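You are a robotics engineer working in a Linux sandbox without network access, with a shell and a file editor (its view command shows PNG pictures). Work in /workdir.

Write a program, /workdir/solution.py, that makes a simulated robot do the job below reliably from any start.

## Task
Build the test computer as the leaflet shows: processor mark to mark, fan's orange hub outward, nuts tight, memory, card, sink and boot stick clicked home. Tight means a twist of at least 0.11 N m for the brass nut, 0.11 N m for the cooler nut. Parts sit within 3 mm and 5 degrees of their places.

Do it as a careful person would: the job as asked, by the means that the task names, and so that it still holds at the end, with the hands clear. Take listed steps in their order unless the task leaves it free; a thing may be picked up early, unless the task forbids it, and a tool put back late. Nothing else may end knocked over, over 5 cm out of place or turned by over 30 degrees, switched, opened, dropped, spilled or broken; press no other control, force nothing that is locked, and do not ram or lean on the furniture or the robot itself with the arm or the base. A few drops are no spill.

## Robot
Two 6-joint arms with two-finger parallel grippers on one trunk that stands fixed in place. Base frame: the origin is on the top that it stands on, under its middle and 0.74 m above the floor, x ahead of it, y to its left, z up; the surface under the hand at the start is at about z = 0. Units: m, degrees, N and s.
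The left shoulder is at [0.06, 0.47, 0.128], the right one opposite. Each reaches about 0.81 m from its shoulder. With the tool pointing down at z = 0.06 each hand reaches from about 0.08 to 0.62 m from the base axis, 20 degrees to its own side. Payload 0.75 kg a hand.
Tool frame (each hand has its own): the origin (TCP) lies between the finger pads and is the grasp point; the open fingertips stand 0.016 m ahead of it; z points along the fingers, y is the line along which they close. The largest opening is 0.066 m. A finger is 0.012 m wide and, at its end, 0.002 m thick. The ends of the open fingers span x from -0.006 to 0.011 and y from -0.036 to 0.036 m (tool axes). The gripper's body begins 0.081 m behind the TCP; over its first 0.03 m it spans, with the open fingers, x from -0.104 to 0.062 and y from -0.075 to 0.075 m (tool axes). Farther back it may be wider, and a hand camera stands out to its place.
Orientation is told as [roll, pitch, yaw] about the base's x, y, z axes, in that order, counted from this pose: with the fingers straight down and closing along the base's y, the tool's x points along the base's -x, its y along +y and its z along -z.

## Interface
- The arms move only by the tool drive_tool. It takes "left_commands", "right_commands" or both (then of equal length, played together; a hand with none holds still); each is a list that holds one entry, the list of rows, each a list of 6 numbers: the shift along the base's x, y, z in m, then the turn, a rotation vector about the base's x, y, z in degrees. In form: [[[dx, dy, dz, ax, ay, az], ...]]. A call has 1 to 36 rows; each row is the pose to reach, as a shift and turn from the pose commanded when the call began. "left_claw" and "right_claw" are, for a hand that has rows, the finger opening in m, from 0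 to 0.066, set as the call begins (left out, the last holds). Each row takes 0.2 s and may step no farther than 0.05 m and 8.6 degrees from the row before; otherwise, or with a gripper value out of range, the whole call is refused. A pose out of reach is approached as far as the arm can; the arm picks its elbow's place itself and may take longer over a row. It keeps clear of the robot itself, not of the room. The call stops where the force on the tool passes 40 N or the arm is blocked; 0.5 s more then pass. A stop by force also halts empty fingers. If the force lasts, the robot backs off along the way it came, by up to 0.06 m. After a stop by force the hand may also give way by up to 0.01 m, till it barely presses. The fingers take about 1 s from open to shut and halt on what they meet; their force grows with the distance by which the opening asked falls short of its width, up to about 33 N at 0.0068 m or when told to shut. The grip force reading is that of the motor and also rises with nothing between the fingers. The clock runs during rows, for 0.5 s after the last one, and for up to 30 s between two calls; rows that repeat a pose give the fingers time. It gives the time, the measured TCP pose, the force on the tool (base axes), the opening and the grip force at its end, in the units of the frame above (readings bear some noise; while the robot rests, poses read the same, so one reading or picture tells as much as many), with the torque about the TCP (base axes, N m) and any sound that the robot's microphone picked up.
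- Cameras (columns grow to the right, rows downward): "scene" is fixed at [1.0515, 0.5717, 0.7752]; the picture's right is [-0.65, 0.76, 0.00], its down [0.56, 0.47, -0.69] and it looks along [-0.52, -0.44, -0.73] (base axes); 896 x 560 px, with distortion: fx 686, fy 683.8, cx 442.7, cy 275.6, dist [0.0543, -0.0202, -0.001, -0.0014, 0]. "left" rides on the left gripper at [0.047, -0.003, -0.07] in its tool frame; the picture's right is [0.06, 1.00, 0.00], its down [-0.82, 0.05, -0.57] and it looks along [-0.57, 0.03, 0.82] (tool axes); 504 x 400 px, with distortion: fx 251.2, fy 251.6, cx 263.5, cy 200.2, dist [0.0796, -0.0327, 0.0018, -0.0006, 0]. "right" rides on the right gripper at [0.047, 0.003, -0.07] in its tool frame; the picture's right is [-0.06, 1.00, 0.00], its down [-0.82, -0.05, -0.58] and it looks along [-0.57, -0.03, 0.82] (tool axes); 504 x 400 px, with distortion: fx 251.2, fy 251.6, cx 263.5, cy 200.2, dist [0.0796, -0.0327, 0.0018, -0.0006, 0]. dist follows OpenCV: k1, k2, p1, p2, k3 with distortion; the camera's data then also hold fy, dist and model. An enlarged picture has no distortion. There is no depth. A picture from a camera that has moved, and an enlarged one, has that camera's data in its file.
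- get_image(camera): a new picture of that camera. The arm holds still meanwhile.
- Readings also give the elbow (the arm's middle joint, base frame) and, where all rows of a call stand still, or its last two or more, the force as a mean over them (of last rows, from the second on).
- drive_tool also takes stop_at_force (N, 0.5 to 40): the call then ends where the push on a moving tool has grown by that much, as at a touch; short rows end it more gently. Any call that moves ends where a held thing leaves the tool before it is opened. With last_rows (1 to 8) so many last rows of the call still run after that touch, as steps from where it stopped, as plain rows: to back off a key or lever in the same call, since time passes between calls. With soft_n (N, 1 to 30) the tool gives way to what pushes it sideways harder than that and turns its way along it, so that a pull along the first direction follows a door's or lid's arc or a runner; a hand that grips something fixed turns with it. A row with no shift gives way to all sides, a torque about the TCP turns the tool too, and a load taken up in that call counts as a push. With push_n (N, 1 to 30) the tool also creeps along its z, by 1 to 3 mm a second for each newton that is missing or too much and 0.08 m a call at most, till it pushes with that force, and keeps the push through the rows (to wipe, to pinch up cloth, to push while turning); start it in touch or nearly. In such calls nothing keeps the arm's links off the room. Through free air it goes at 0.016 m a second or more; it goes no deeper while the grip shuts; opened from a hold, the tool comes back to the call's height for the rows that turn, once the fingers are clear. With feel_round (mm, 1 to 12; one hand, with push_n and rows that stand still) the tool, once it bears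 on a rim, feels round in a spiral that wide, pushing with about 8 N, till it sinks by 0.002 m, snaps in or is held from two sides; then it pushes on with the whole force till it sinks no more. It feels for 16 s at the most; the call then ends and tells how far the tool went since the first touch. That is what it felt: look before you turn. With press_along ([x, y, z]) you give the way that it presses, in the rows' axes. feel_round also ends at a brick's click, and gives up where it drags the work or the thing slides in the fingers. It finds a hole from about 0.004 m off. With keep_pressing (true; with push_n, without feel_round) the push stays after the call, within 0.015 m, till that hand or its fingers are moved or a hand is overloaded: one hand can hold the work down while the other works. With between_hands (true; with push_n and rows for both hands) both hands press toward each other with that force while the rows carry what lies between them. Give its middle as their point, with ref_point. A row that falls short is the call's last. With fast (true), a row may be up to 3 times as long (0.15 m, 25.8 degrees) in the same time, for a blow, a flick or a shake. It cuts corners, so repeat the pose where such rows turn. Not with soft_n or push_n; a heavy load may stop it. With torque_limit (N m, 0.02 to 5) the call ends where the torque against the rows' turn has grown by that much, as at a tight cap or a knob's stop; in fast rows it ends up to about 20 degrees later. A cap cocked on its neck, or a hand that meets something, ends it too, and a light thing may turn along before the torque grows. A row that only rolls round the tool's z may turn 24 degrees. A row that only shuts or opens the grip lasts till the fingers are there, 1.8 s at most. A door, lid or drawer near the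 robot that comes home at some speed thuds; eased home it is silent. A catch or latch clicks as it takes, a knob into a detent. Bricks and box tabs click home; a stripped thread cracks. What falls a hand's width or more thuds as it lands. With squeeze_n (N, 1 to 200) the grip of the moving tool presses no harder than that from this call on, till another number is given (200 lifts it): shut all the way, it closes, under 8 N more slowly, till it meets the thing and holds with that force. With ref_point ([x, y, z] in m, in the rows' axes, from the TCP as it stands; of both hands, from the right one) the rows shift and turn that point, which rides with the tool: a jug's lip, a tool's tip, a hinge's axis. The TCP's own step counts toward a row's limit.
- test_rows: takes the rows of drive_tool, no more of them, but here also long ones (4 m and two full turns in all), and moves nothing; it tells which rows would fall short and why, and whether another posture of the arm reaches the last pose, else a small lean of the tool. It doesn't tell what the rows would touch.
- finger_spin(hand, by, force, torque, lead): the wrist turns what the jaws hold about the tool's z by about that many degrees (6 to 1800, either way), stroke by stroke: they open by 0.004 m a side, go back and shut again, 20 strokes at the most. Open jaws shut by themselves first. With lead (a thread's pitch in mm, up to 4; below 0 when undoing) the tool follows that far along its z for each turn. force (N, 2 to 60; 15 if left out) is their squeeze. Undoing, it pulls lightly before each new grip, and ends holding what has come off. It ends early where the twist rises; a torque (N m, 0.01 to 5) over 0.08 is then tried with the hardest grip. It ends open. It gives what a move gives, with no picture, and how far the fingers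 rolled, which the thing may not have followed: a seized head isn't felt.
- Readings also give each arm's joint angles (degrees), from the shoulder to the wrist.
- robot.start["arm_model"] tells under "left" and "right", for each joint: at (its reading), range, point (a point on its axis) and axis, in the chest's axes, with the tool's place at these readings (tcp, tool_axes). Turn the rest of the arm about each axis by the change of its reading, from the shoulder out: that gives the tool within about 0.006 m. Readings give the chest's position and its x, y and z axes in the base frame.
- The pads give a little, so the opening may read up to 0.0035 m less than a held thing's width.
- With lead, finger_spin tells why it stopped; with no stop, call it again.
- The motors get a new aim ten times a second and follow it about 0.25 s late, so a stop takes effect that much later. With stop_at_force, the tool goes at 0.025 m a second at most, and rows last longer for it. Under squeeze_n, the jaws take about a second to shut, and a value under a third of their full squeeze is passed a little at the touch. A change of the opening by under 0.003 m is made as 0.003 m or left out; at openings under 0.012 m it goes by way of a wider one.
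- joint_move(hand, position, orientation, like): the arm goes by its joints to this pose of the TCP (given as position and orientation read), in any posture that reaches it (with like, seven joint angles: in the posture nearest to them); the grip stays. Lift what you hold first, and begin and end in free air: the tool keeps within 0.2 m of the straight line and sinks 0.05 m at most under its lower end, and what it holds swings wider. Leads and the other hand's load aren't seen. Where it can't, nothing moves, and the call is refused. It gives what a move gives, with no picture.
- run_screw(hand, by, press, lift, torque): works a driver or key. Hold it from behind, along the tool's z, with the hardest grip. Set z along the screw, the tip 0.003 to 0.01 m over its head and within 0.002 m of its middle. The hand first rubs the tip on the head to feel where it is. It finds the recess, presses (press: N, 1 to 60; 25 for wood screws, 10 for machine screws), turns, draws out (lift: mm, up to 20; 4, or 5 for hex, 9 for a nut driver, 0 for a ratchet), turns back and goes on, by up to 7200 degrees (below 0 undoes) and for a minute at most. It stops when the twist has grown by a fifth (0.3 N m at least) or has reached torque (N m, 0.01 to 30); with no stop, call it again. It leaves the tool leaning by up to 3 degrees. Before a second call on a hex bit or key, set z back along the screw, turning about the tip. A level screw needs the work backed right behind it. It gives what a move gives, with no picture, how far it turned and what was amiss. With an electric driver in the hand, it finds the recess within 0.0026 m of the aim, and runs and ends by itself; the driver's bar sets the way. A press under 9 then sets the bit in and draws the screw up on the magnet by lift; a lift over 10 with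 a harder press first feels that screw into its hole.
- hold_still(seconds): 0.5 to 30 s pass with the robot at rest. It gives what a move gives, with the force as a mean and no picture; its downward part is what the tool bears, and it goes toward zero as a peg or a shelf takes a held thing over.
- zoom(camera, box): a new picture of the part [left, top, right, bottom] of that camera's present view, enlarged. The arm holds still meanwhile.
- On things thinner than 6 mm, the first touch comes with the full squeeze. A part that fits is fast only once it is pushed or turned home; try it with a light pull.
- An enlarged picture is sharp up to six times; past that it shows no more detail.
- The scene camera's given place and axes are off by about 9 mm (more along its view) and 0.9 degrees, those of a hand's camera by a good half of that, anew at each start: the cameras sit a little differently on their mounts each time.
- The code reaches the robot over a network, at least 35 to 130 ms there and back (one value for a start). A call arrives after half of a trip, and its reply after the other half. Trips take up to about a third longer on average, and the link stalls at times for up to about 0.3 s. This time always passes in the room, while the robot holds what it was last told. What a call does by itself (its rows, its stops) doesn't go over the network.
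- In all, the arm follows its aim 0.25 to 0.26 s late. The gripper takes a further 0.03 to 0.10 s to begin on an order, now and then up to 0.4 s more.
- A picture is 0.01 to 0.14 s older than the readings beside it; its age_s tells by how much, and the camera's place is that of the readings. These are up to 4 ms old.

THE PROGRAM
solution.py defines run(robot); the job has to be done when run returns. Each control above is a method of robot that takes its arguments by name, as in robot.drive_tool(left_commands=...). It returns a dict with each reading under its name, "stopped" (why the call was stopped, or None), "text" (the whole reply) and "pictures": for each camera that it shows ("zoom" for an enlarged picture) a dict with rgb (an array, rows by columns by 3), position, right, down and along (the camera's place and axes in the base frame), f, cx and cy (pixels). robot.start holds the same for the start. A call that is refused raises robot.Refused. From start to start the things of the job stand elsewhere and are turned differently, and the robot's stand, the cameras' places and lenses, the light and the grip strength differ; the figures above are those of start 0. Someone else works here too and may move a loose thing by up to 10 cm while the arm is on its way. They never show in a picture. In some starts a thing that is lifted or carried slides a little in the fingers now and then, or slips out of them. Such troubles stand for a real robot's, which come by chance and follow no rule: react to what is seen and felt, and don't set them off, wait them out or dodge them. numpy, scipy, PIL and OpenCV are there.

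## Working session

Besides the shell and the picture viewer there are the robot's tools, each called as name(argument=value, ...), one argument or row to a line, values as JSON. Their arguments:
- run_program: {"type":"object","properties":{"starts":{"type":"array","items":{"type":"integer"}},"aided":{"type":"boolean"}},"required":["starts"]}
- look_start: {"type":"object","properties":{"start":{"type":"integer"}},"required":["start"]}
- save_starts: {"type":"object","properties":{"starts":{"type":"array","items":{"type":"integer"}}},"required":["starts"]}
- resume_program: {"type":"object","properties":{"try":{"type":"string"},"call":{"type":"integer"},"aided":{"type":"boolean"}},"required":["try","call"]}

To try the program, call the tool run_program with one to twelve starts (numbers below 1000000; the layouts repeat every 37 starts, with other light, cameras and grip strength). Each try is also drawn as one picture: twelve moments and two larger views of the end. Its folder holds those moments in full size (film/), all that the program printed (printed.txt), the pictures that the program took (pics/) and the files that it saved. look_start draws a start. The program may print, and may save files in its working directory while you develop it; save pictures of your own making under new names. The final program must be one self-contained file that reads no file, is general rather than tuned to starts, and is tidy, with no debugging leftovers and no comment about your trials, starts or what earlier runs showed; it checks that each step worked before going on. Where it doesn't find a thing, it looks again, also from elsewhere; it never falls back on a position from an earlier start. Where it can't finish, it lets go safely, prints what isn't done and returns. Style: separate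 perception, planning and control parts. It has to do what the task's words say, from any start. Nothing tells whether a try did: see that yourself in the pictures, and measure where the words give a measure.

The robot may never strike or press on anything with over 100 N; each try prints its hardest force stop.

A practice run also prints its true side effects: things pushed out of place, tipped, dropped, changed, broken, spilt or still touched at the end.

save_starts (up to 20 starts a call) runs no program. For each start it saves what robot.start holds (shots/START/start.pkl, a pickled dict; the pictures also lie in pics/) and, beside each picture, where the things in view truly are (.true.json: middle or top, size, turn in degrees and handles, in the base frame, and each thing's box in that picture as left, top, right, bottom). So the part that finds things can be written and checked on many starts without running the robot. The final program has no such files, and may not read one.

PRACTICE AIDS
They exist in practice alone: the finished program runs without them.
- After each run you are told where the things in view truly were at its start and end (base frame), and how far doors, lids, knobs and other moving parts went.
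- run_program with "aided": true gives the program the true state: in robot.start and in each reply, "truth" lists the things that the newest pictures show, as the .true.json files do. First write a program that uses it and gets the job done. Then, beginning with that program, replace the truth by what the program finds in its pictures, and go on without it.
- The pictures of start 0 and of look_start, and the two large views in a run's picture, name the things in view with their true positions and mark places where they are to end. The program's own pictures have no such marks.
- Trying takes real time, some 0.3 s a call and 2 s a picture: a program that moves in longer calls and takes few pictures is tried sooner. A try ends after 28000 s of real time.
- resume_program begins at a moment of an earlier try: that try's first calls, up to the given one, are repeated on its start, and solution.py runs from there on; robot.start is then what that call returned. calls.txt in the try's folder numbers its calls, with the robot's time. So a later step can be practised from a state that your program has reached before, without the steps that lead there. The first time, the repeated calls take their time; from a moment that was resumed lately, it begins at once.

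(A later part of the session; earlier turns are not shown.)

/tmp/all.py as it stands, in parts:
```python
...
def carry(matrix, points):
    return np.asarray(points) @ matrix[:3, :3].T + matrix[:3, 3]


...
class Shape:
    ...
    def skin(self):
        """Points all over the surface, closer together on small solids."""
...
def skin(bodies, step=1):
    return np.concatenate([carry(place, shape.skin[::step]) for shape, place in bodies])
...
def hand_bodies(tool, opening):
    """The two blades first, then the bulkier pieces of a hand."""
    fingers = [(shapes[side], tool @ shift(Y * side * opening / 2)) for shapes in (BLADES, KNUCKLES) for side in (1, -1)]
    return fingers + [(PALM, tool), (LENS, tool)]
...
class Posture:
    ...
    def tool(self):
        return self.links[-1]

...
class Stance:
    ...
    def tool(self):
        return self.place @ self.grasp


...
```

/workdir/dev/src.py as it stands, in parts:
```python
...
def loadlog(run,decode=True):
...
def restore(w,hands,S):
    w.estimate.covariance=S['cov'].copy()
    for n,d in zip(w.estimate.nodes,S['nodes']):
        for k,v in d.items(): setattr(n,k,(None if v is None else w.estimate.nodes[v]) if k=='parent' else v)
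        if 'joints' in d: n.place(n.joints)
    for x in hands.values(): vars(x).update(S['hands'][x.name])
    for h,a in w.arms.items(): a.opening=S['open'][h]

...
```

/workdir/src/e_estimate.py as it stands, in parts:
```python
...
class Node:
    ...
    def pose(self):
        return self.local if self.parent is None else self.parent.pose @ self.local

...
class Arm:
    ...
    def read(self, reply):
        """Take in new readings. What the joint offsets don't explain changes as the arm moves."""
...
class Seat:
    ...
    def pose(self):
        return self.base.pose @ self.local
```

View /workdir/pics/t.png

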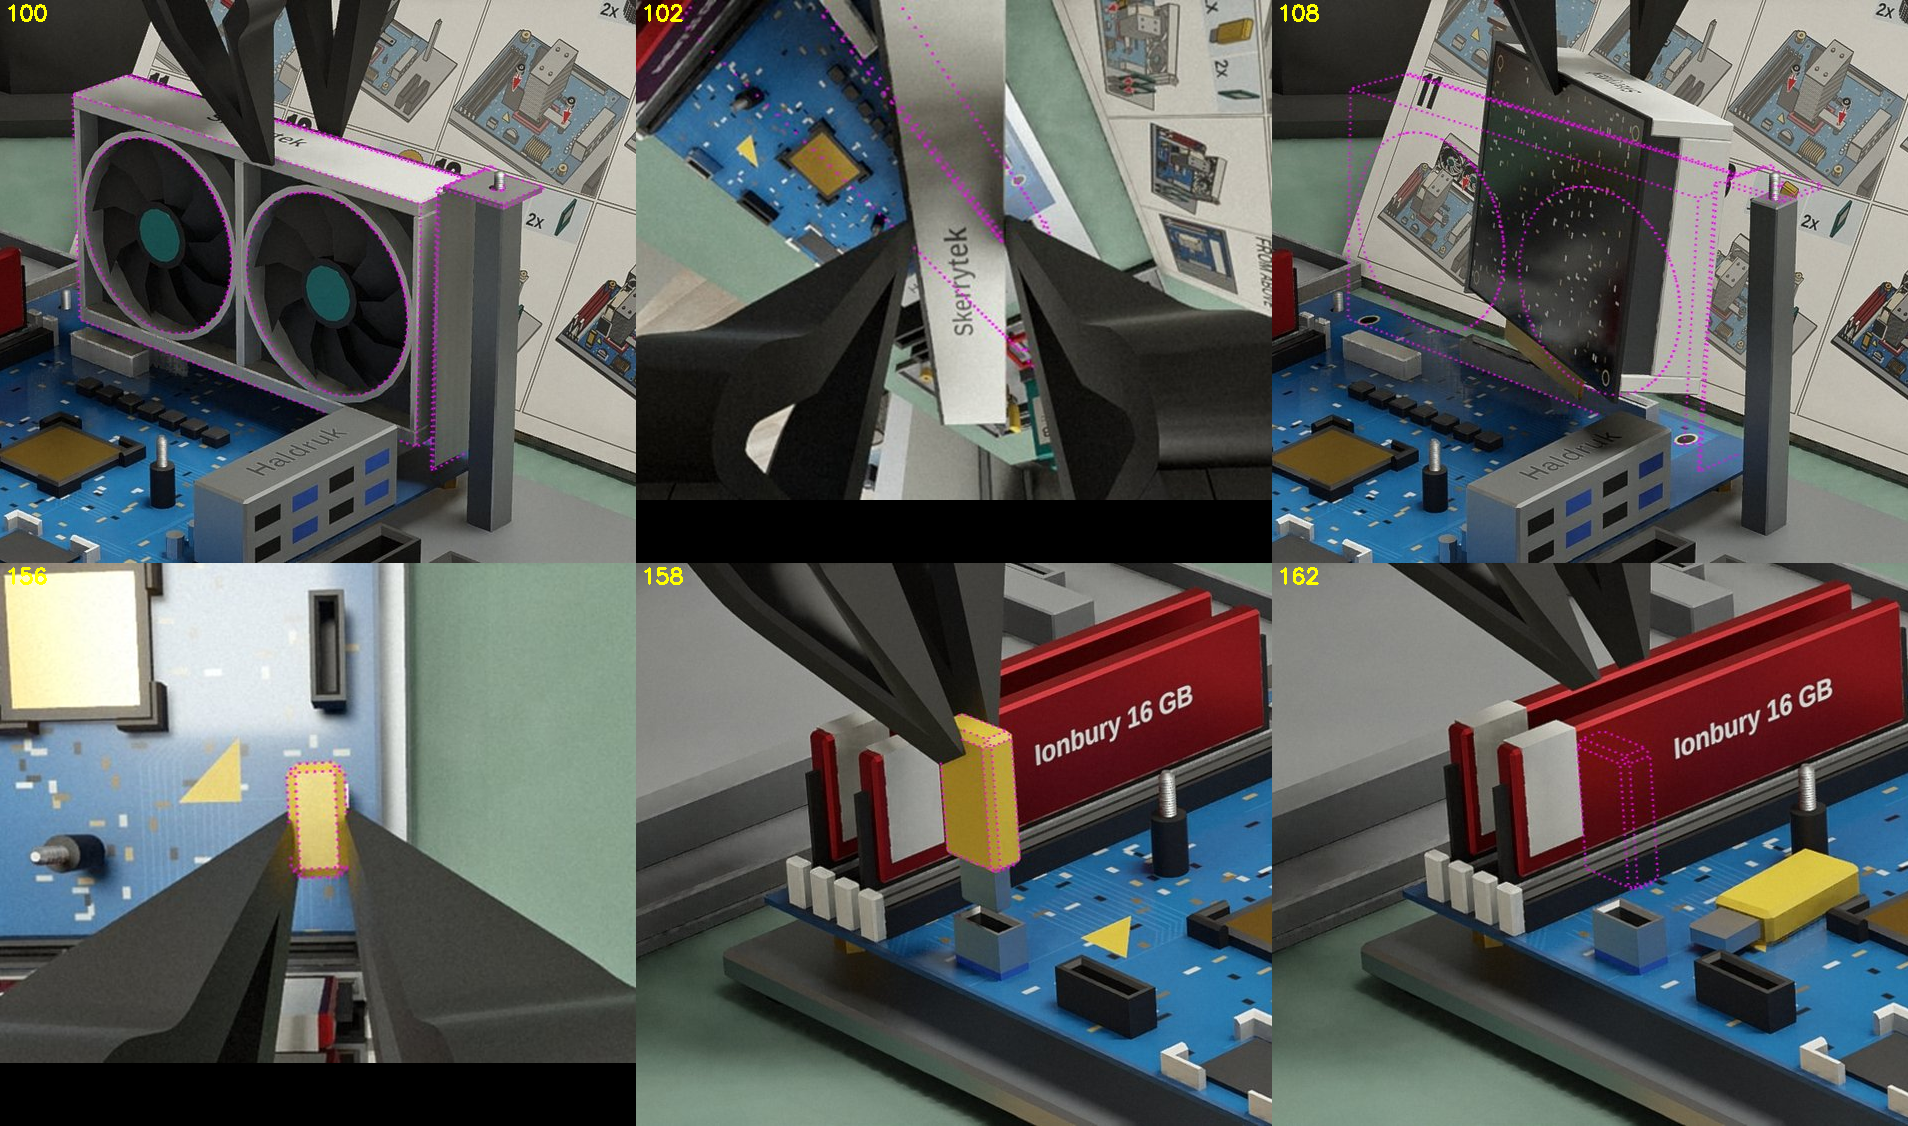

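View /workdir/pics/t2.png

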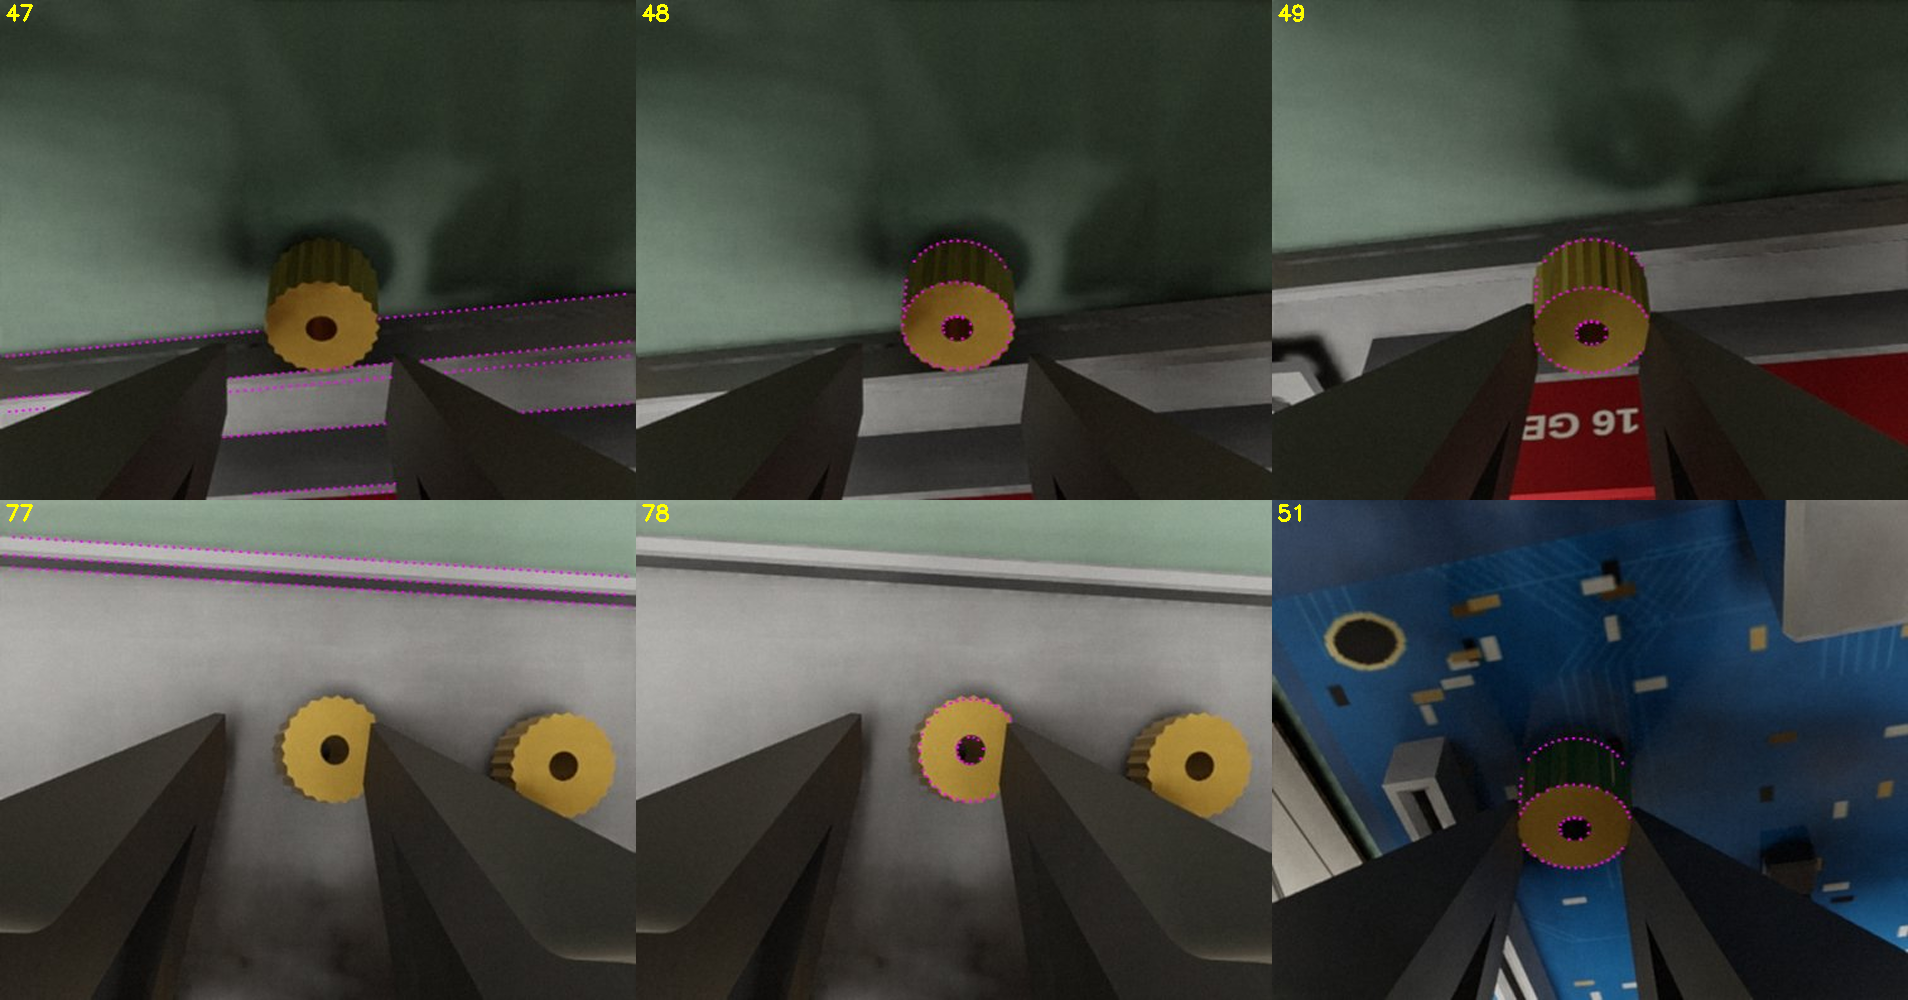

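```bash
cd /workdir; cat > /tmp/a.py <<'EOF'
from src import *
L=loadlog('014_start124',False)
for i in list(range(83,91))+list(range(171,184)):
    n,k,r=L[i]
    print(i,n,r.get('left_position'),r.get('left_orientation'),r.get('left_opening'),r.get('left_force'),np.round(k.get('position',[0]),4))
EOF
./py /tmp/a.py; for r in runs/014*; do grep -h 'at grasp' $r/log.txt; done | awk '{print $5}' | sort -n | awk '{a[NR]=$1} END{for(i=1;i<=10;i++) printf "%s ", a[int(NR*i/10)]; print ""}'; grep -h -E 'meet|enter' runs/014*/log.txt | awk '{print $3, ($3=="meet")?$4:$5}' | sort -k1,1 -k2,2n | awk '{printf "%s ", $2} END{print ""}'; grep -h TWIST runs/014*/log.txt; grep -h -B1 -A1 'heard: snap' runs/014*/log.txt | grep -A1 snap | grep push | sed -e 's/  */ /g'
```

```text
83 drive_tool [0.4718, 0.3938, 0.0383] [-0.7, -13.4, -103.7] 0.0216 [-7.2, 0.2, -0.1] [0]
84 zoom None None None None [0]
85 joint_move [0.4734, 0.391, 0.0291] [-0.8, -13.4, -103.9] 0.0216 [-2.4, 0.7, 2.0] [0.48 0.39 0.03]
86 joint_move [0.4746, 0.3912, 0.026] [-0.1, -13.6, -104.0] 0.0208 [-0.4, 1.6, 17.1] [0.47 0.39 0.02]
87 joint_move [0.4747, 0.3912, 0.0259] [-0.1, -14.1, -103.7] 0.0205 [-13.0, 1.5, 22.1] [0.48 0.39 0.02]
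88 joint_move [0.4749, 0.3913, 0.0258] [-0.3, -14.3, -103.7] 0.0203 [-12.7, 2.5, 26.1] [0.47 0.39 0.01]
89 joint_move [0.4751, 0.3912, 0.0255] [0.1, -14.6, -103.7] 0.0197 [-3.8, 3.2, 33.9] [0.47 0.39 0.01]
90 drive_tool [0.4773, 0.3907, 0.0259] [0.8, -14.8, -103.5] 0.0146 [-1.6, 1.6, 8.8] [0]
171 drive_tool [0.5843, 0.1989, 0.033] [-2.1, 30.4, 177.3] 0.0208 [1.8, -1.0, 4.6] [0]
172 zoom None None None None [0]
173 joint_move [0.583, 0.1908, 0.0206] [-2.3, 29.8, 176.5] 0.0205 [-7.8, 4.6, 1.7] [0.59 0.19 0.03]
174 joint_move [0.5905, 0.1963, 0.038] [-1.4, 31.5, 177.6] 0.0205 [5.6, -2.8, -2.2] [0.6  0.2  0.06]
175 joint_move [0.5916, 0.197, 0.0352] [-1.3, 31.8, 178.0] 0.0205 [0.6, 0.5, 8.4] [0.59 0.2  0.03]
176 joint_move [0.5925, 0.1962, 0.035] [-1.2, 32.1, 177.8] 0.0205 [2.1, -0.9, 7.6] [0.59 0.19 0.03]
177 joint_move [0.5925, 0.1966, 0.0349] [-1.5, 32.1, 177.5] 0.0205 [-2.5, 4.2, 8.7] [0.59 0.19 0.03]
178 joint_move [0.5956, 0.1952, 0.0338] [-1.4, 32.4, 177.8] 0.0208 [2.2, 2.7, 12.4] [0.58 0.19 0.02]
179 joint_move [0.5934, 0.1942, 0.0251] [-1.6, 31.9, 177.9] 0.0205 [2.5, -0.7, 3.5] [0.58 0.19 0.01]
180 joint_move [0.5891, 0.1941, 0.0202] [-2.0, 31.3, 177.2] 0.0205 [10.7, -5.0, 4.7] [0.58 0.19 0.02]
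181 joint_move [0.5872, 0.1938, 0.0204] [-1.8, 30.5, 177.0] 0.0208 [2.5, -0.3, 5.5] [0.58 0.19 0.03]
182 drive_tool [0.5852, 0.1911, 0.0205] [-1.9, 30.3, 176.7] 0.0092 [-1.1, 1.0, 3.8] [0]
183 drive_tool [0.5858, 0.1947, 0.0204] [-2.2, 30.1, 176.8] 0.0216 [1.8, 1.2, 5.7] [0]
0.49 0.56 0.66 0.75 0.89 1.18 1.39 1.66 2.01 11.26 
0.36 0.39 0.4 0.41 0.41 0.42 0.44 0.44 0.45 0.48 0.5 0.51 0.51 0.52 0.53 0.53 0.54 0.54 0.54 0.55 0.56 0.57 0.57 0.6 0.61 0.62 0.62 0.65 0.69 0.73 0.79 0.81 0.83 0.83 0.83 0.9 1.02 1.03 1.04 1.06 1.08 1.11 1.11 1.12 1.2 1.31 1.36 1.41 1.42 1.44 1.44 1.46 1.51 1.6 1.81 3.16 0.41 0.43 0.44 0.49 0.52 0.59 0.61 0.69 0.7 0.77 0.78 0.92 0.93 0.96 0.97 0.99 1.03 1.05 1.26 1.28 1.32 1.38 1.67 1.72 2.17 2.89 
[143 331] TWIST True 0.11 [0.08 0.05 0.04 0.04 0.03 0.14]
[222 539] TWIST True 0.08 [ 0.02  0.03 -0.    0.05  0.08  0.12]
[294 722] TWIST True 0.07 [ 0.   -0.01  0.03  0.03  0.11  0.17]
[244 395] TWIST True 0.08 [0.03 0.01 0.02 0.02 0.03 0.07 0.1  0.11]
[423 711] TWIST True 0.07 [-0.01  0.03  0.05  0.02 -0.05  0.07  0.    0.06  0.08  0.21]
[232 398] TWIST True 0.12 [ 0.01  0.05  0.   -0.04  0.07  0.19]
[428 737] TWIST True 0.08 [ 0.04  0.03  0.09 -0.03  0.04 -0.03  0.05  0.06  0.06  0.1   0.13  0.12]
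[271 429] TWIST True 0.08 [0.02 0.02 0.04 0.01 0.03 0.07 0.09 0.2 ]
[516 883] TWIST False 0.2 [0.06 0.07 0.1  0.03 0.05 0.08 0.06 0.03 0.   0.09 0.05 0.09]
[595 1034] TWIST False 0.3 [-0.05 -0.05 -0.07 -0.03 -0.01 -0.08 -0.07 -0.18 -0.08 -0.04 -0.13 -0.08]
[167 335] TWIST True 0.09 [-0.04 -0.06  0.01  0.01  0.12  0.09]
[359 722] TWIST True 0.08 [-0.   -0.    0.03  0.03  0.15  0.15]
[189 270] push 20 [-0.2 0.4 -1.1 -0.2 0.4 -0.1] [-7.3 5.12 18.59]
[178 225] push 20 [ 0.2 -0.1 -1.1 0.3 0.1 0.3] [-3. -0.89 17.1 ]
[144 179] push 28 [ 0.4 0.2 -1.5 -0.2 0.1 -0. ] [ 4.52 4.58 22.98]
[207 260] push 24 [-0.8 1.5 -0.9 0.3 0.4 0.1] [-4.58 -0.67 20.01]
[253 305] push 36 [-0.1 -0.4 -1.2 -0.3 0. -0.1] [-0.45 -0.35 30. ]
[300 361] push 16 [ 0.2 0. -5.1 -0.2 0.4 0.4] [-2.78 -0.08 12.4 ]
[150 188] push 8 [ 0.3 -0.4 -1.2 -0.2 0.2 0.1] [-9.41 10.04 14.68]
[115 144] push 16 [-0.4 1.2 -1.3 0.1 -0.2 0.1] [ 2.45 4.23 14. ]
[184 232] push 40 [-0.5 2.1 -1.8 0.3 -0.1 -0.1] [-3.6 -2.42 33.7 ]
```

```bash
cd /workdir; cat src/e_estimate.py | sed -n 1,233p; cat > /tmp/a.py <<'EOF'
from src import *
L=loadlog('014_start124',False)
class R: start=L[0][2]
J=Job(R); w=J.world; restore(w,J.skills.hands,L[84][2]['snap'])
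a=w.arms['left']
nut=min(w.brass_nuts,key=lambda n:abs(n.pose[1,3]-.454)); print(nut.pose[:3,3]*1e3)
for i in (83,85,86,89):
    a.read(L[i][2]); hb=hand_bodies(a.tool.pose,a.opening)
    print(i,carry(a.tool.pose,PAD)*1e3,[(t.name,round(gap(skin(hb),[t.body],.02)*1e3,1)) for t in w.things if gap(skin(hb),[t.body],.02)<.008])
    for b in hb[:2]: print('   ',(carry(b[1],TIP)*1e3).round(1).tolist())
EOF
./py /tmp/a.py
```

```text
# ======================================================================================
# Perception: one joint estimate of where the arms, the cameras and the things truly are
# ======================================================================================


class Node:
    """A pose relative to a parent. Its error is a shift and a turn in its own axes."""

    def __init__(self, parent, local):
        self.parent, self.local, self.errors = parent, local, None

    @property
    def pose(self):
        return self.local if self.parent is None else self.parent.pose @ self.local

    def lineage(self):
        return [self] + (self.parent.lineage() if self.parent else [])

    def effect(self, centre):
        """The shift at centre and the turn that each of its six errors causes."""
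        place = self.pose
        axes = place[:3, :3]
        return np.block([[axes, np.cross(axes.T, centre - place[:3, 3]).T], [np.zeros((3, 3)), axes]])

    def correct(self, step):
        self.local = self.local @ pose(rot(step[3:]), step[:3])


class Linkage(Node):
    """An arm from the shoulder to the tool. Its errors are the offsets of the joints' readings."""

    def __init__(self, parent):
        super().__init__(parent, at())
        self.joints, self.offsets = np.zeros(6), np.zeros(6)

    def effect(self, centre):
        base = self.parent.pose
        return np.kron(np.eye(2), base[:3, :3]) @ self.posture.jacobian(carry(inverse(base), centre))

    def correct(self, step):
        self.offsets = self.offsets + step
        self.place(self.joints)

    def place(self, joints):
        self.joints, self.posture = joints, posture(joints + self.offsets)
        self.local = self.posture.tool


class Thing(Node):
    def __init__(self, name, shape, parent, local, kind=None):
        super().__init__(parent, local)
        self.name, self.shape, self.kind = name, shape, kind
        self.known, self.moved = True, False

    @property
    def body(self):
        return self.shape, self.pose

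    @property
    def middle(self):
        return carry(self.pose, (self.shape.low + self.shape.high) / 2)


class Estimate:
    """A Kalman filter over the errors of a tree of nodes."""

    def __init__(self):
        self.nodes, self.covariance = [], np.zeros((0, 0))

    def add(self, node, doubt):
        node.errors = slice(len(self.covariance), len(self.covariance) + 6)
        self.nodes.append(node)
        self.covariance = np.pad(self.covariance, (0, 6))
        self.loosen(node, doubt)
        return node

    def loosen(self, node, doubt):
        self.covariance[node.errors, node.errors] += doubt

    def fade(self, node, share):
        self.covariance[node.errors] *= share
        self.covariance[:, node.errors] *= share

    def attach(self, node, parent, local, doubt):
        node.parent, node.local = parent, local
        self.fade(node, 0)
        self.loosen(node, doubt)

    def rows(self, node, reference, centre):
        rows = np.zeros((6, len(self.covariance)))
        for sign, end in ((1, node), (-1, reference)):
            for link in end.lineage():
                rows[:, link.errors] += sign * link.effect(centre)
        return rows

    def doubt(self, node, reference, centre):
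        """The covariance of one node's pose as seen from another."""
        rows = self.rows(node, reference, centre)
        return rows @ self.covariance @ rows.T + spread(0.02, 0.01)

    def update(self, node, reference, found):
        """Take in a fit of node that was made, under the present doubt, in pictures from reference."""
        rows = self.rows(node, reference, found.centre)
        cross = self.covariance @ rows.T
        prior = rows @ cross + spread(0.02, 0.01)
        information = np.linalg.solve(np.eye(6) + found.information @ spread(0.1, 0.06), found.information)
        errors = cross @ np.linalg.solve(prior, found.step)
        self.covariance -= cross @ np.linalg.solve(np.eye(6) + information @ prior, information) @ cross.T
        self.covariance = (self.covariance + self.covariance.T) / 2
        for each in self.nodes:
            each.correct(errors[each.errors])


def restated(doubt, axes, centre=np.zeros(3)):
    """A covariance about centre and along axes, both given in a node's frame, as one of the node's errors."""
    change = np.block([[axes, np.cross(axes.T, -centre).T], [np.zeros((3, 3)), axes]])
    return change @ doubt @ change.T


class Arm:
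    """What is believed about one arm, its hand and its camera."""
    WOBBLE = spread(0.7, 0.15)

    def __init__(self, name, estimate, stand, start):
        self.name, self.estimate, self.side = name, estimate, SIDES[name]
        self.nominal = shift(SHOULDER * [1, self.side, 1])
        self.shoulder = estimate.add(Node(stand, self.nominal), spread((3, 3, 1.5), (0.2, 0.2, 0.1)))
        self.linkage = estimate.add(Linkage(self.shoulder), np.diag(np.radians([1.2, 0.5, 0.6, 3, 1.3, 2.7]) ** 2))
        self.tool = estimate.add(Node(self.linkage, at()), self.WOBBLE)
        mount = inverse(read_tool(start, name)) @ camera_pose(start["pictures"][name])
        self.camera = estimate.add(Node(self.tool, mount), spread((4, 4, 6.5), 0.4))
        self.opening = WIDEST
        self.read(start)

    @property
    def joints(self):
        return self.linkage.joints

    def read(self, reply):
        """Take in new readings. What the joint offsets don't explain changes as the arm moves."""
        joints = read_joints(reply, self.name)
        travel = np.linalg.norm(joints - self.joints)
        if travel > 0.01 * DEG:
            share = np.exp(-travel / (40 * DEG))
            self.estimate.fade(self.tool, share)
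            self.estimate.loosen(self.tool, (1 - share ** 2) * self.WOBBLE + spread(0.1, 0.03))
            self.tool.local = between(at(), self.tool.local, share)
        self.linkage.place(joints)
        self.opening = reply[self.name + "_opening"]

    def joints_for(self, tools):
        """The joint readings at which the tool truly has these poses, and the arm's stretch there."""
        joints, stretch = solve(inverse(self.shoulder.pose) @ tools @ inverse(self.tool.local))
        return joints - self.linkage.offsets, stretch

    def links_at(self, joints):
        base = self.shoulder.pose
        upper, fore, tool = posture(joints + self.linkage.offsets).links
        return base @ upper, base @ fore, base @ tool @ self.tool.local

    def bodies(self, joints=None):
        *links, tool = self.links_at(self.joints if joints is None else joints)
        return hand_bodies(tool, self.opening) + list(zip(LINKS, links))


class World:
    """The arms, the scene camera and the kit. The trays' place on the table is the frame of reference."""
    RESTING = spread((0.5, 0.5, 0.15), (0.4, 0.4, 0.7))

    def __init__(self, start):
        self.estimate = estimate = Estimate()
        self.table = estimate.add(Thing("trays", trays(), None, at()), spread(0, 0))
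        self.stand = estimate.add(Node(self.table, at(-470)), spread((70, 70, 3), (0.2, 0.2, 2)))
        self.scene = estimate.add(Node(self.stand, camera_pose(start["pictures"]["scene"])), spread(9, 0.7))
        self.arms = {name: Arm(name, estimate, self.stand, start) for name in SIDES}
        self.things = [self.table]
        self.leaflet = self._add("leaflet", leaflet(), at())
        self.frame = self._add("frame", frame(), at(), doubt=spread((1, 1, 0.1), (0.05, 0.05, 0.4)))
        self.board = self._part("main board", BOARD, at(67, -320, 19.6))
        self.brass_nuts = [self._part("brass nut", BRASS_NUT) for _ in range(3)]
        self.cooler_nuts = [self._part("cooler nut", COOLER_NUT) for _ in range(2)]
        self.coin = self._part("coin cell", COIN, at(147, 412, 4))
        self.sink = self._part("chipset sink", SINK)
        self.processor = self._part("processor", PROCESSOR, at(83, 235, 12))
        self.contact_frame = self._part("contact frame", CONTACT_FRAME, at(7, 240, 12))
        self.cooler = self._part("tower cooler", COOLER, at(-90, 375, 4))
        self.fan = self._part("fan", FAN, at(-90, 235, 4))
        self.memory = [self._part("memory stick", MEMORY, at(45, y, 4) @ pose(rot(X * -1.85 * DEG))) for y in (380, 418)]
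        self.card = self._part("video card", CARD, at(-113, -340, 4))
        self.boot_stick = self._part("boot stick", BOOT_STICK, at(90, 348, 4))
        self.drives = [self._part("slim drive", DRIVE, at(10, y, 4)) for y in (300, 340)]

    def _add(self, name, shape, place, kind=None, doubt=RESTING):
        self.things.append(self.estimate.add(Thing(name, shape, self.table, place, kind), doubt))
        return self.things[-1]

    def _part(self, name, kind, holder=None):
        """A part that is first looked for in its holder on a tray, if it has one."""
        part = self._add(name, kind.shape, at(60, 320) if holder is None else holder, kind)
        part.known = holder is not None
        return part

    @property
    def parts(self):
        return [thing for thing in self.things if thing.kind]

    @property
    def unknown(self):
        return sorted((part for part in self.parts if not part.known), key=lambda part: -part.kind.size)

    def other(self, arm):
        return next(each for each in self.arms.values() if each is not arm)

    def holder(self, part):
        return next((arm for arm in self.arms.values() if part.parent is arm.tool), None)

    def family(self, root):
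        """A node's things: itself and all that rides on it."""
        return [thing for thing in self.things if thing.known and root in thing.lineage()]

    def bodies(self, without=()):
        return [thing.body for thing in self.things if thing.known and thing not in without]


@dataclass(eq=False)
class Seat:
    """Where a part is to end, relative to the thing that takes it."""
    base: Thing
    local: np.ndarray

    @property
    def pose(self):
        return self.base.pose @ self.local
[ 22.47 453.98  -1.12]
83 [ 21.79 455.42  28.6 ] []
    [[31.2, 447.8, 25.9], [33.1, 457.0, 23.4]]
    [[10.1, 452.3, 26.0], [12.0, 461.5, 23.5]]
85 [ 23.41 452.69  19.39] [('trays', np.float64(4.8)), ('brass nut', np.float64(2.5))]
    [[32.8, 445.0, 16.6], [34.8, 454.2, 14.1]]
    [[11.7, 449.7, 16.8], [13.7, 458.8, 14.3]]
86 [ 24.78 452.91  16.3 ] [('trays', np.float64(2.7)), ('brass nut', np.float64(0.2))]
    [[33.8, 445.3, 13.7], [35.8, 454.5, 11.2]]
    [[13.5, 449.8, 13.6], [15.5, 458.9, 11.1]]
89 [ 25.38 452.75  15.88] [('trays', np.float64(2.4)), ('brass nut', np.float64(-0.4))]
    [[33.9, 445.3, 13.4], [35.8, 454.4, 10.7]]
    [[14.6, 449.4, 13.2], [16.6, 458.5, 10.5]]
```

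```bash
cd /workdir
grep -n -E '^(def|class) ' src/c_vision.py | tr '\n' ';'; sed -n '/^def likeness/,$p' src/c_vision.py
```

```text
8:class View:;57:def camera_pose(picture):;62:def tone(rgb):;67:def sample(image, pixels):;73:class Hits:;83:def cast(view, pixels, bodies):;126:class Outline:;133:def image_normals(view, points, tangents):;139:def outline(view, bodies, others, spacing, gap=1.5, limit=900):;183:def edge_strength(changes, steps):;192:def nearby_edges(view, pixels, normals, steps, reach, blur):;206:def motion_rows(view, points, normals, centre):;214:def spread(shifts, turns):;219:def motion(step, centre):;223:def tracer(view, bodies, others):;229:def finger_tracer(view, tool, opening):;247:class Fit:;261:def edge_scores(view, edges, steps, centre, blur):;279:def search(view, edges, centre, prior, random, tries=1200, keep=30):;305:def distinct(ranked, scales, distance):;315:def polish(view, trace, centre, prior, step, reaches=(4, 3, 3, 2, 2)):;339:def best_fit(fits):;344:def fit(view, trace, centre, prior, effort=1):;356:def likeness(tones, expected, light, hue):;365:class Clues:;453:class Relief:;470:def likely_places(clues, relief, shape, attitudes, spots, count):;def likeness(tones, expected, light, hue):
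    """The log-likelihood of tones where others are expected, with some scatter in lightness and in hue. Shadows darken."""
    miss = tones - expected
    level = miss.mean(axis=-1)
    tint = ((miss - level[..., None]) ** 2).sum(axis=-1)
    level = level / (light + 0.07 * (level < 0))
    return -8 * np.log1p(level ** 2 / 15) - 3 * np.log1p(tint / hue ** 2 / 4) - np.log(light * hue ** 2)


class Clues:
    """What a view shows beyond the bodies that are known to be in it."""
    STEP = 3

    def __init__(self, view, bodies):
        self.view, self._favours = view, {}
        self.tones = view.tones(1.0)[::self.STEP, ::self.STEP]
        size = self.tones.shape[:2]
        self.pixels = np.indices(size)[::-1].reshape(2, -1).T * float(self.STEP)
        hits = cast(view, self.pixels, bodies)
        met = np.isfinite(hits.depth)
        misses = self.tones.reshape(-1, 3) - tone(hits.shaded())
        self.balance = np.median(misses[met], axis=0) if met.any() else np.zeros(3)
        model = np.c_[tone(hits.shaded()) + self.balance, np.full((len(met), 2), (0.4, 0.12))]
        surfaces = np.unique(hits.colour @ [1, 256, 65536] + 0.5 * (hits.normal[:, 2] > 0.7), return_inverse=True)[1]
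        for surface in np.flatnonzero(np.bincount(surfaces) > 300):
            chosen = surfaces == surface
            usual = np.median(misses[chosen], axis=0)
            rest = misses[chosen] - usual
            model[chosen, :3] += usual - self.balance
            model[chosen, 3] = 0.05 + 1.5 * np.median(np.abs(rest.mean(axis=1)))
            model[chosen, 4] = 0.035 + 1.5 * np.median(rest.std(axis=1))
        model = model.reshape(*size, 5).astype(np.float32)
        shifted = (np.roll(model, way, (0, 1)) for way in ((0, 0), (1, 0), (-1, 0), (0, 1), (0, -1)))
        self.known = np.max([likeness(self.tones, each[..., :3], each[..., 3], each[..., 4]) for each in shifted], axis=0)
        self.known[~met.reshape(size)] = 4
        self.depth = hits.depth.reshape(size)

    def explain(self, body):
        """Count one more body as known."""
        depth = cast(self.view, self.pixels, [body]).depth.reshape(self.depth.shape)
        self.known[depth < self.depth] = np.inf
        self.depth, self._favours = np.minimum(self.depth, depth), {}

    def suits(self, tones, colours):
        expected = tone(0.88 * np.asarray(colours))
        return likeness(tones, expected + self.balance, 0.33, 0.045 + 0.4 * expected.std(axis=-1))

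    def favour(self, colour):
        """How much better each pixel suits a colour, with or without glare, than what is known to be there."""
        if colour not in self._favours:
            glaring = 0.25 * np.array(colour) + 200 if colour in SHINY else np.array(colour) + 35
            suits = np.maximum(self.suits(self.tones, colour), self.suits(self.tones, glaring) - 0.5)
            self._favours[colour] = np.clip(suits - self.known, -2.5, 2.5)
        return self._favours[colour]

    def _cells(self, pixels):
        column, row = np.moveaxis(np.round(np.clip(pixels, 0, self.view.size - self.STEP) / self.STEP).astype(int), -1, 0)
        return row, column

    def stirred(self, shape, points, width):
        """Whether something of a shape's colours shows within a width round each of some points."""
        pixels, depth = self.view.project(points)
        favour = np.max([self.favour(colour) for colour in set(map(tuple, shape.colours))], axis=0)
        sums = cv2.integral((favour > 0.5).astype(np.uint8))
        reach = (0.5 * width * self.view.f / np.maximum(depth, 0.05))[:, None]
        (top, left), (bottom, right) = self._cells(pixels - reach), self._cells(pixels + reach)
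        shown = sums[bottom, right] - sums[top, right] - sums[bottom, left] + sums[top, left]
        return (depth > NEAR) & (shown > 0.12 * (2 * reach[:, 0] / self.STEP) ** 2)

    def contest(self, shape, places):
        """How well each of some poses of a shape suits the view, summed over the pixels where their colours differ."""
        hits = [cast(self.view, self.pixels, [(shape, place)]) for place in places]
        colours = np.array([hit.colour for hit in hits])
        telling = np.all([hit.depth < self.depth.ravel() for hit in hits], axis=0) & (np.ptp(colours, axis=0).max(axis=1) > 50)
        suits = self.suits(self.tones.reshape(-1, 3)[telling], colours[:, telling])
        return np.clip(suits - suits.mean(axis=0), -1, 1).sum(axis=1), telling.sum()

    def score(self, shape, axes, positions):
        """How well the view bears out a shape with these axes at each of some positions, and nothing like it round it."""
        points, normals, owners = shape.patches
        facing = np.maximum(unit(self.view.pose[:3, 3] - positions) @ (normals @ axes.T).T, 0)
        shown = facing.max(axis=0) > 0.1
        pixels, depth = self.view.project(positions[:, None] + points[shown] @ axes.T)
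        cells = self._cells(pixels)
        weights = facing[:, shown] * (self.view.inside(pixels) & (depth > NEAR) & (depth < self.depth[cells] + 4 * MM))
        colours, which = np.unique(shape.colours[owners[shown]], axis=0, return_inverse=True)
        favours = np.array([self.favour(tuple(colour)) for colour in colours])
        scores = (favours[(which.ravel(), *cells)] * weights).sum(axis=1) / np.sqrt(weights.sum(axis=1) * facing.sum(axis=1) + 1e-6)
        good = np.flatnonzero(scores > 0.2)
        if len(good):
            ways = np.array([rot(Z * turn)[0, :2] for turn in np.arange(0, 360, 22.5) * DEG])
            rim = np.take_along_axis(pixels[good], (pixels[good] @ ways.T).argmax(axis=1)[..., None], axis=1)
            ring = rim + ways * (2 * self.STEP + 0.08 * np.ptp(rim, axis=1).max(axis=1))[:, None, None]
            scores[good] -= np.maximum(favours.max(axis=0)[self._cells(ring)], 0).mean(axis=1) * np.minimum(scores[good] / 2, 1)
        return scores


class Relief:
    """The height of some bodies over the table."""
    CELL = 2 * MM

    def __init__(self, bodies, low, high):
        self.low = low
        self.heights = np.zeros(((high - low) / self.CELL).astype(int)[::-1] + 1, np.float32)
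        solids = [carry(place, solid.corners * MM) for shape, place in bodies for solid in shape.solids]
        for corners in sorted(solids, key=lambda corners: corners[:, 2].max()):
            plan = cv2.convexHull(np.round((corners[:, :2] - low) / self.CELL).astype(np.int32))
            cv2.fillConvexPoly(self.heights, plan, float(corners[:, 2].max()))

    def under(self, points):
        cells = np.clip(np.round((points[..., :2] - self.low) / self.CELL), 0, np.array(self.heights.shape[::-1]) - 1).astype(int)
        return self.heights[cells[..., 1], cells[..., 0]]


def likely_places(clues, relief, shape, attitudes, spots, count):
    """The poses that the clues bear out best, among those of a shape resting at some spots in some attitudes."""
    middle, size = (shape.low + shape.high) / 2, np.linalg.norm(shape.high - shape.low)
    spots = spots[clues.stirred(shape, np.c_[spots, relief.under(spots) + 0.25 * size], 0.5 * size)]
    found = []
    for axes in attitudes if len(spots) else ():
        corners = (shape.corners - middle) @ axes.T
        heights = relief.under(spots[:, None] + np.r_[0.5 * corners[:, :2], [[0, 0]]])
        positions = np.c_[spots, heights.max(axis=1) - corners[:, 2].min()] - axes @ middle
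        scores = clues.score(shape, axes, positions) - 0.4 * (np.ptp(heights, axis=1) > 2 * MM) - 9 * (heights.max(axis=1) > 0.11)
        found += [(scores[index], pose(axes, positions[index])) for index in np.argsort(-scores)[:40 * count]]
    found.sort(key=lambda entry: -entry[0])
    kept = []
    for score, place in found:
        if score < 0.4 or len(kept) == count:
            break
        if all(np.linalg.norm(carry(place, middle) - carry(other, middle)) > 0.3 * size
               or np.trace(place[:3, :3].T @ other[:3, :3]) < 2.6 for _, other in kept):
            kept.append((score, place))
    return kept
```

```bash
cd /workdir; sed -n '8,66p;247,354p' src/c_vision.py; sed -n '/^class Shape/,/^def box/p' src/a_geometry.py; sed -n '/^def skin/,$p' src/a_geometry.py
```

```text
class View:
    """A picture without distortion and the camera that took it."""

    def __init__(self, picture, camera=None):
        self.f, self.centre = picture["f"], np.array([picture["cx"], picture["cy"]], float)
        self.rgb = np.asarray(picture["rgb"])
        if "dist" in picture:
            lens = np.array([[self.f, 0, self.centre[0]], [0, picture["fy"], self.centre[1]], [0, 0, 1]])
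            self.f *= 1.04
            plain = np.array([[self.f, 0, self.centre[0]], [0, self.f, self.centre[1]], [0, 0, 1]])
            maps = cv2.initUndistortRectifyMap(lens, np.array(picture["dist"], float), None, plain,
                                               self.rgb.shape[1::-1], cv2.CV_32FC1)
            self.rgb = cv2.remap(self.rgb, *maps, cv2.INTER_CUBIC, borderMode=cv2.BORDER_REPLICATE)
        self.size = np.array(self.rgb.shape[1::-1])
        self.camera, self.pose = camera, camera_pose(picture) if camera is None else camera.pose
        self._tones, self._gradients = {}, {}

    def project(self, points):
        local = carry(inverse(self.pose), points)
        depth = local[..., 2]
        return local[..., :2] / np.maximum(depth, 1e-4)[..., None] * self.f + self.centre, depth

    def slopes(self, pixels):
        return (pixels - self.centre) / self.f

    def rays(self, pixels):
        slopes = self.slopes(np.asarray(pixels, float))
        return np.concatenate([slopes, np.ones_like(slopes[..., :1])], axis=-1) @ self.pose[:3, :3].T

    def on_level(self, pixels, height):
        rays = self.rays(pixels)
        return self.pose[:3, 3] + rays * (height - self.pose[2, 3]) / rays[..., 2:]

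    def inside(self, pixels, margin=0):
        return ((pixels >= margin) & (pixels <= self.size - 1 - margin)).all(axis=-1)

    def tones(self, blur):
        if blur not in self._tones:
            self._tones[blur] = cv2.GaussianBlur(tone(self.rgb), (0, 0), blur)
        return self._tones[blur]

    def gradients(self, blur):
        """The steps in tone across and down the picture, on the scale of the blur."""
        if blur not in self._gradients:
            self._gradients[blur] = [cv2.Sobel(self.tones(blur), cv2.CV_32F, *order, scale=2.5 * blur / 8)
                                     for order in ((1, 0), (0, 1))]
        return self._gradients[blur]


def camera_pose(picture):
    left, _, right = np.linalg.svd(np.array([picture["right"], picture["down"], picture["along"]], float).T)
    return pose(left @ right, picture["position"])


def tone(rgb):
    """Colours on a scale on which a change of light is nearly a constant offset."""
    return np.log(np.asarray(rgb, np.float32) + 25)


class Fit:
    """A rigid correction about a centre, how sure it is, and how well the pictures bear it out."""
    step: np.ndarray
    centre: np.ndarray
    information: np.ndarray
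    support: float
    count: int
    surprise: float

    @property
    def change(self):
        return motion(self.step, self.centre)


def edge_scores(view, edges, steps, centre, blur):
    """For each trial step: the summed strength of the picture's edges under the moved outline."""
    turns = Rotation.from_rotvec(steps[:, 3:]).as_matrix()
    to_camera = view.pose[:3, :3].T
    origin = (centre + steps[:, :3] - view.pose[:3, 3]) @ to_camera.T
    local = (to_camera @ turns).astype(np.float32) @ (edges.points - centre).T.astype(np.float32)
    local += origin[:, :, None]
    scale = view.f / np.maximum(local[:, 2], NEAR)
    u, v = local[:, 0] * scale + np.float32(view.centre[0]), local[:, 1] * scale + np.float32(view.centre[1])
    normals = image_normals(view, edges.points, edges.tangents)[1].astype(np.float32)
    across, down = (cv2.remap(image, u.astype(np.float32), v.astype(np.float32), cv2.INTER_LINEAR)
                    for image in view.gradients(blur))
    changes = across * normals[:, :1] + down * normals[:, 1:]
    lengthwise = np.abs(across * normals[:, 1:] - down * normals[:, :1]).sum(axis=2).T
    strength = np.maximum(edge_strength(changes.transpose(1, 0, 2), edges.steps.astype(np.float32)) - 0.3 * lengthwise, 0)
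    return (strength / (strength + 0.25)).sum(axis=0)


def search(view, edges, centre, prior, random, tries=1200, keep=30):
    """The likeliest steps within the prior, found by narrowing a cloud of trial steps on ever sharper pictures."""
    if len(edges.points) < 6:
        return np.zeros((1, 6))
    rows = motion_rows(view, edges.points, image_normals(view, edges.points, edges.tangents)[1], centre)
    root = np.linalg.cholesky(prior)
    sizes, axes = np.linalg.eigh((rows @ root).T @ (rows @ root) / len(rows))
    pixels, basis = np.sqrt(np.maximum(sizes, 1e-9)), root @ axes
    if pixels.max() < 1.0:
        return np.zeros((1, 6))
    blur = max(1.0, np.round(np.prod(np.sort(np.maximum(pixels, 1))[-3:]) ** (1 / 3) / 3))
    cloud = random.normal(size=(2 * tries, 6)) * np.where(pixels > blur / 2, 1.15, 0.3)
    cloud[0] = 0
    for _ in range(12):
        scores = edge_scores(view, edges, cloud @ basis.T, centre, blur) / len(rows)
        best = cloud[np.argsort(-(scores - 0.002 * (cloud ** 2).sum(axis=1)))]
        best = distinct(best[:8 * keep], pixels, 0.8 * blur)[:keep]
        if blur <= 1 and len(cloud) < tries:
            break
        jitter = np.minimum(0.6 * blur / pixels, 0.5)
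        blur = max(1.0, np.floor(blur / 1.4))
        parents = best[(random.random(tries // 2) ** 2 * len(best)).astype(int)]
        cloud = np.concatenate([best, parents + random.normal(size=parents.shape) * jitter])
    return distinct(best, pixels, 4)[:3] @ basis.T


def distinct(ranked, scales, distance):
    """The ranked points without those that lie close to a better one."""
    close = np.linalg.norm((ranked[:, None] - ranked[None]) * scales, axis=2) < distance
    kept = []
    for index in range(len(ranked)):
        if not close[index, kept].any():
            kept.append(index)
    return ranked[kept]


def polish(view, trace, centre, prior, step, reaches=(4, 3, 3, 2, 2)):
    """Least squares of the distances between the model's edges and the picture's, under the prior."""
    firmness = np.linalg.inv(prior)
    for stage, reach in enumerate(reaches):
        if stage in (0, 2):
            drawn = motion(step, centre)
            edges = trace(drawn, 3, 450)
            if len(edges.points) < 6:
                return Fit(np.zeros(6), centre, np.zeros((6, 6)), 0.0, 0, 0.0)
        change = motion(step, centre) @ inverse(drawn)
        points = carry(change, edges.points)
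        pixels, normals, _ = image_normals(view, points, edges.tangents @ change[:3, :3].T)
        offsets, strength = nearby_edges(view, pixels, normals, edges.steps, int(reach) + 1, 0.8)
        strength = strength / (strength + 0.12) * (strength > 0.025)
        pick = np.arange(len(points)), (strength * np.exp(-2 * (offsets / reach) ** 2)).argmax(axis=1)
        miss = offsets[pick]
        weight = strength[pick] / (1 + (miss / (0.25 * reach)) ** 2) ** 2 / (0.4 * reach) ** 2
        rows = motion_rows(view, points, normals, centre + step[:3])
        information = rows.T @ (rows * weight[:, None])
        step = step + np.linalg.solve(information + firmness, rows.T @ (weight * miss) - firmness @ step)
    support = (np.minimum(strength[pick] / 0.4, 1) * np.exp(-0.5 * (miss / 0.8) ** 2)).mean()
    return Fit(step, centre, information, support, len(points), np.sqrt(step @ firmness @ step))


def best_fit(fits):
    most = max(found.count for found in fits) + 1
    return max(fits, key=lambda found: found.support * (found.count / most) ** 0.3 - 0.004 * found.surprise ** 2)


def fit(view, trace, centre, prior, effort=1):
    """The rigid correction that makes a traced outline agree best with the view; more effort for wide priors."""
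    random = np.random.default_rng(0)
    edges = trace(at(), 5, 260)
    steps = [step for _ in range(effort) for step in search(view, edges, centre, prior, random)]
    best = best_fit([polish(view, trace, centre, prior, step) for step in steps])
    if effort > 1:
        steps = search(view, trace(best.change, 5, 260), centre + best.step[:3], prior / 9, random)
        best = best_fit([best] + [polish(view, trace, centre, prior, best.step + step) for step in steps])
    return best

class Shape:
    """A rigid thing as a union of convex solids, with their planes and edges in metres."""

    def __init__(self, solids):
        planes, counts, ends, normals, owners, bounds = [], [], [], [], [], []
        for index, solid in enumerate(solids):
            corners = solid.corners * MM
            hull = ConvexHull(corners)
            alike = np.abs(hull.equations[:, None] - hull.equations[None]).max(axis=2) < 1e-6
            face = alike.argmax(axis=1)
            planes.append(hull.equations[np.unique(face)])
            counts.append(len(planes[-1]))
            bounds.append(box(*zip(corners.min(axis=0), corners.max(axis=0)), None).corners)
            if not solid.exact:
                continue
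            facet, corner = np.nonzero(face[:, None] < face[hull.neighbors])
            pairs = hull.simplices[facet[:, None], (corner[:, None] + [1, 2]) % 3]
            ends.append(corners[pairs])
            normals.append(hull.equations[np.c_[facet, hull.neighbors[facet, corner]], :3])
            owners.append(np.full(len(pairs), index))
        self.solids = solids
        self.planes = np.concatenate(planes)
        self.plane_count = np.array(counts)
        self.first_plane = np.cumsum(counts) - self.plane_count
        self.bounds = np.array(bounds)
        self.colours = np.array([solid.colour for solid in solids], float)
        self.edge_ends = np.concatenate(ends) if ends else np.zeros((0, 2, 3))
        self.edge_normals = np.concatenate(normals) if ends else np.zeros((0, 2, 3))
        self.edge_owner = np.concatenate(owners) if ends else np.zeros(0, int)
        self.low = self.bounds.min(axis=(0, 1))
        self.high = self.bounds.max(axis=(0, 1))
        self.corners = box(*zip(self.low, self.high), None).corners
        self.box = np.c_[self.corners, np.ones(8)].T
        self.middles, self.halves = self.bounds.mean(axis=1), np.ptp(self.bounds, axis=1) / 2

    def top_near(self, point):
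        """The height of the highest solid within a fingertip of a point of the ground plan."""
        near = (np.abs(self.middles[:, :2] - point) < self.halves[:, :2] + 2 * MM).all(axis=1)
        return (self.middles + self.halves)[near, 2].max()

    @cached_property
    def skin(self):
        """Points all over the surface, closer together on small solids."""
        points = []
        for solid in self.solids:
            spacing = np.clip(np.ptp(solid.corners, axis=0).max() / 14, 3, 12)
            found = []
            for triangle in solid.corners[ConvexHull(solid.corners).simplices]:
                count = int(np.ptp(triangle, axis=0).max() / spacing * 1.5) + 1
                shares = np.array([(a, b, count - a - b) for a in range(count + 1) for b in range(count + 1 - a)])
                found.append(shares / count @ triangle)
            found = np.concatenate(found)
            points += [solid.corners, found[np.unique(np.round(found / spacing), axis=0, return_index=True)[1]]]
        return np.concatenate(points) * MM

    @cached_property
    def patches(self):
        """Points spread evenly over the open surface, with their normals and the solids that they belong to."""
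        hulls = [ConvexHull(solid.corners * MM) for solid in self.solids]
        triangles = np.concatenate([hull.points[hull.simplices] for hull in hulls])
        normals = np.concatenate([hull.equations[:, :3] for hull in hulls])
        owners = ranges(np.array([len(hull.simplices) for hull in hulls]))[0]
        areas = np.linalg.norm(np.cross(*(triangles[:, 1:] - triangles[:, :1]).transpose(1, 0, 2)), axis=1)
        random = np.random.default_rng(0)
        chosen = random.choice(len(areas), 3000, p=areas / areas.sum())
        points = np.einsum("ij,ijk->ik", random.dirichlet(np.ones(3), len(chosen)), triangles[chosen])
        outside = (points + 0.02 * MM * normals[chosen]) @ self.planes[:, :3].T + self.planes[:, 3]
        bare = np.flatnonzero(np.maximum.reduceat(outside, self.first_plane, axis=1).min(axis=1) > 0)[:150]
        return points[bare], normals[chosen[bare]], owners[chosen[bare]]


def gap(points, bodies, reach):
    """About the least distance from points to bodies, a list of (shape, pose): at most reach, negative inside."""
    if not bodies:
        return reach
    points = np.ascontiguousarray(points.T)
    corners = np.array([place[:3] for _, place in bodies]) @ np.array([shape.box for shape, _ in bodies])
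    apart = np.maximum(corners.min(axis=2) - points.max(axis=1), points.min(axis=1) - corners.max(axis=2)).max(axis=1)
    for index in np.argsort(apart):
        margin = max(reach, 0)
        if apart[index] > margin:
            break
        shape, place = bodies[index]
        local = place[:3, :3].T @ (points - place[:3, 3:])
        local = local[:, ((local > shape.low[:, None] - margin) & (local < shape.high[:, None] + margin)).all(axis=0)]
        if not local.size:
            continue
        near = True
        for axis, coordinates in enumerate(local):
            near = near & (np.abs(coordinates - shape.middles[:, axis, None]) < shape.halves[:, axis, None] + margin)
        solid, point = np.nonzero(near)
        if len(solid):
            counts = shape.plane_count[solid]
            pair, rank = ranges(counts)
            planes = shape.planes[shape.first_plane[solid][pair] + rank]
            outside = np.einsum("ij,ji->i", planes[:, :3], local[:, point[pair]]) + planes[:, 3]
            reach = min(reach, np.maximum.reduceat(outside, np.cumsum(counts) - counts).min())
    return reach


def skin(bodies, step=1):
    return np.concatenate([carry(place, shape.skin[::step]) for shape, place in bodies])
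def skin(bodies, step=1):
    return np.concatenate([carry(place, shape.skin[::step]) for shape, place in bodies])
```

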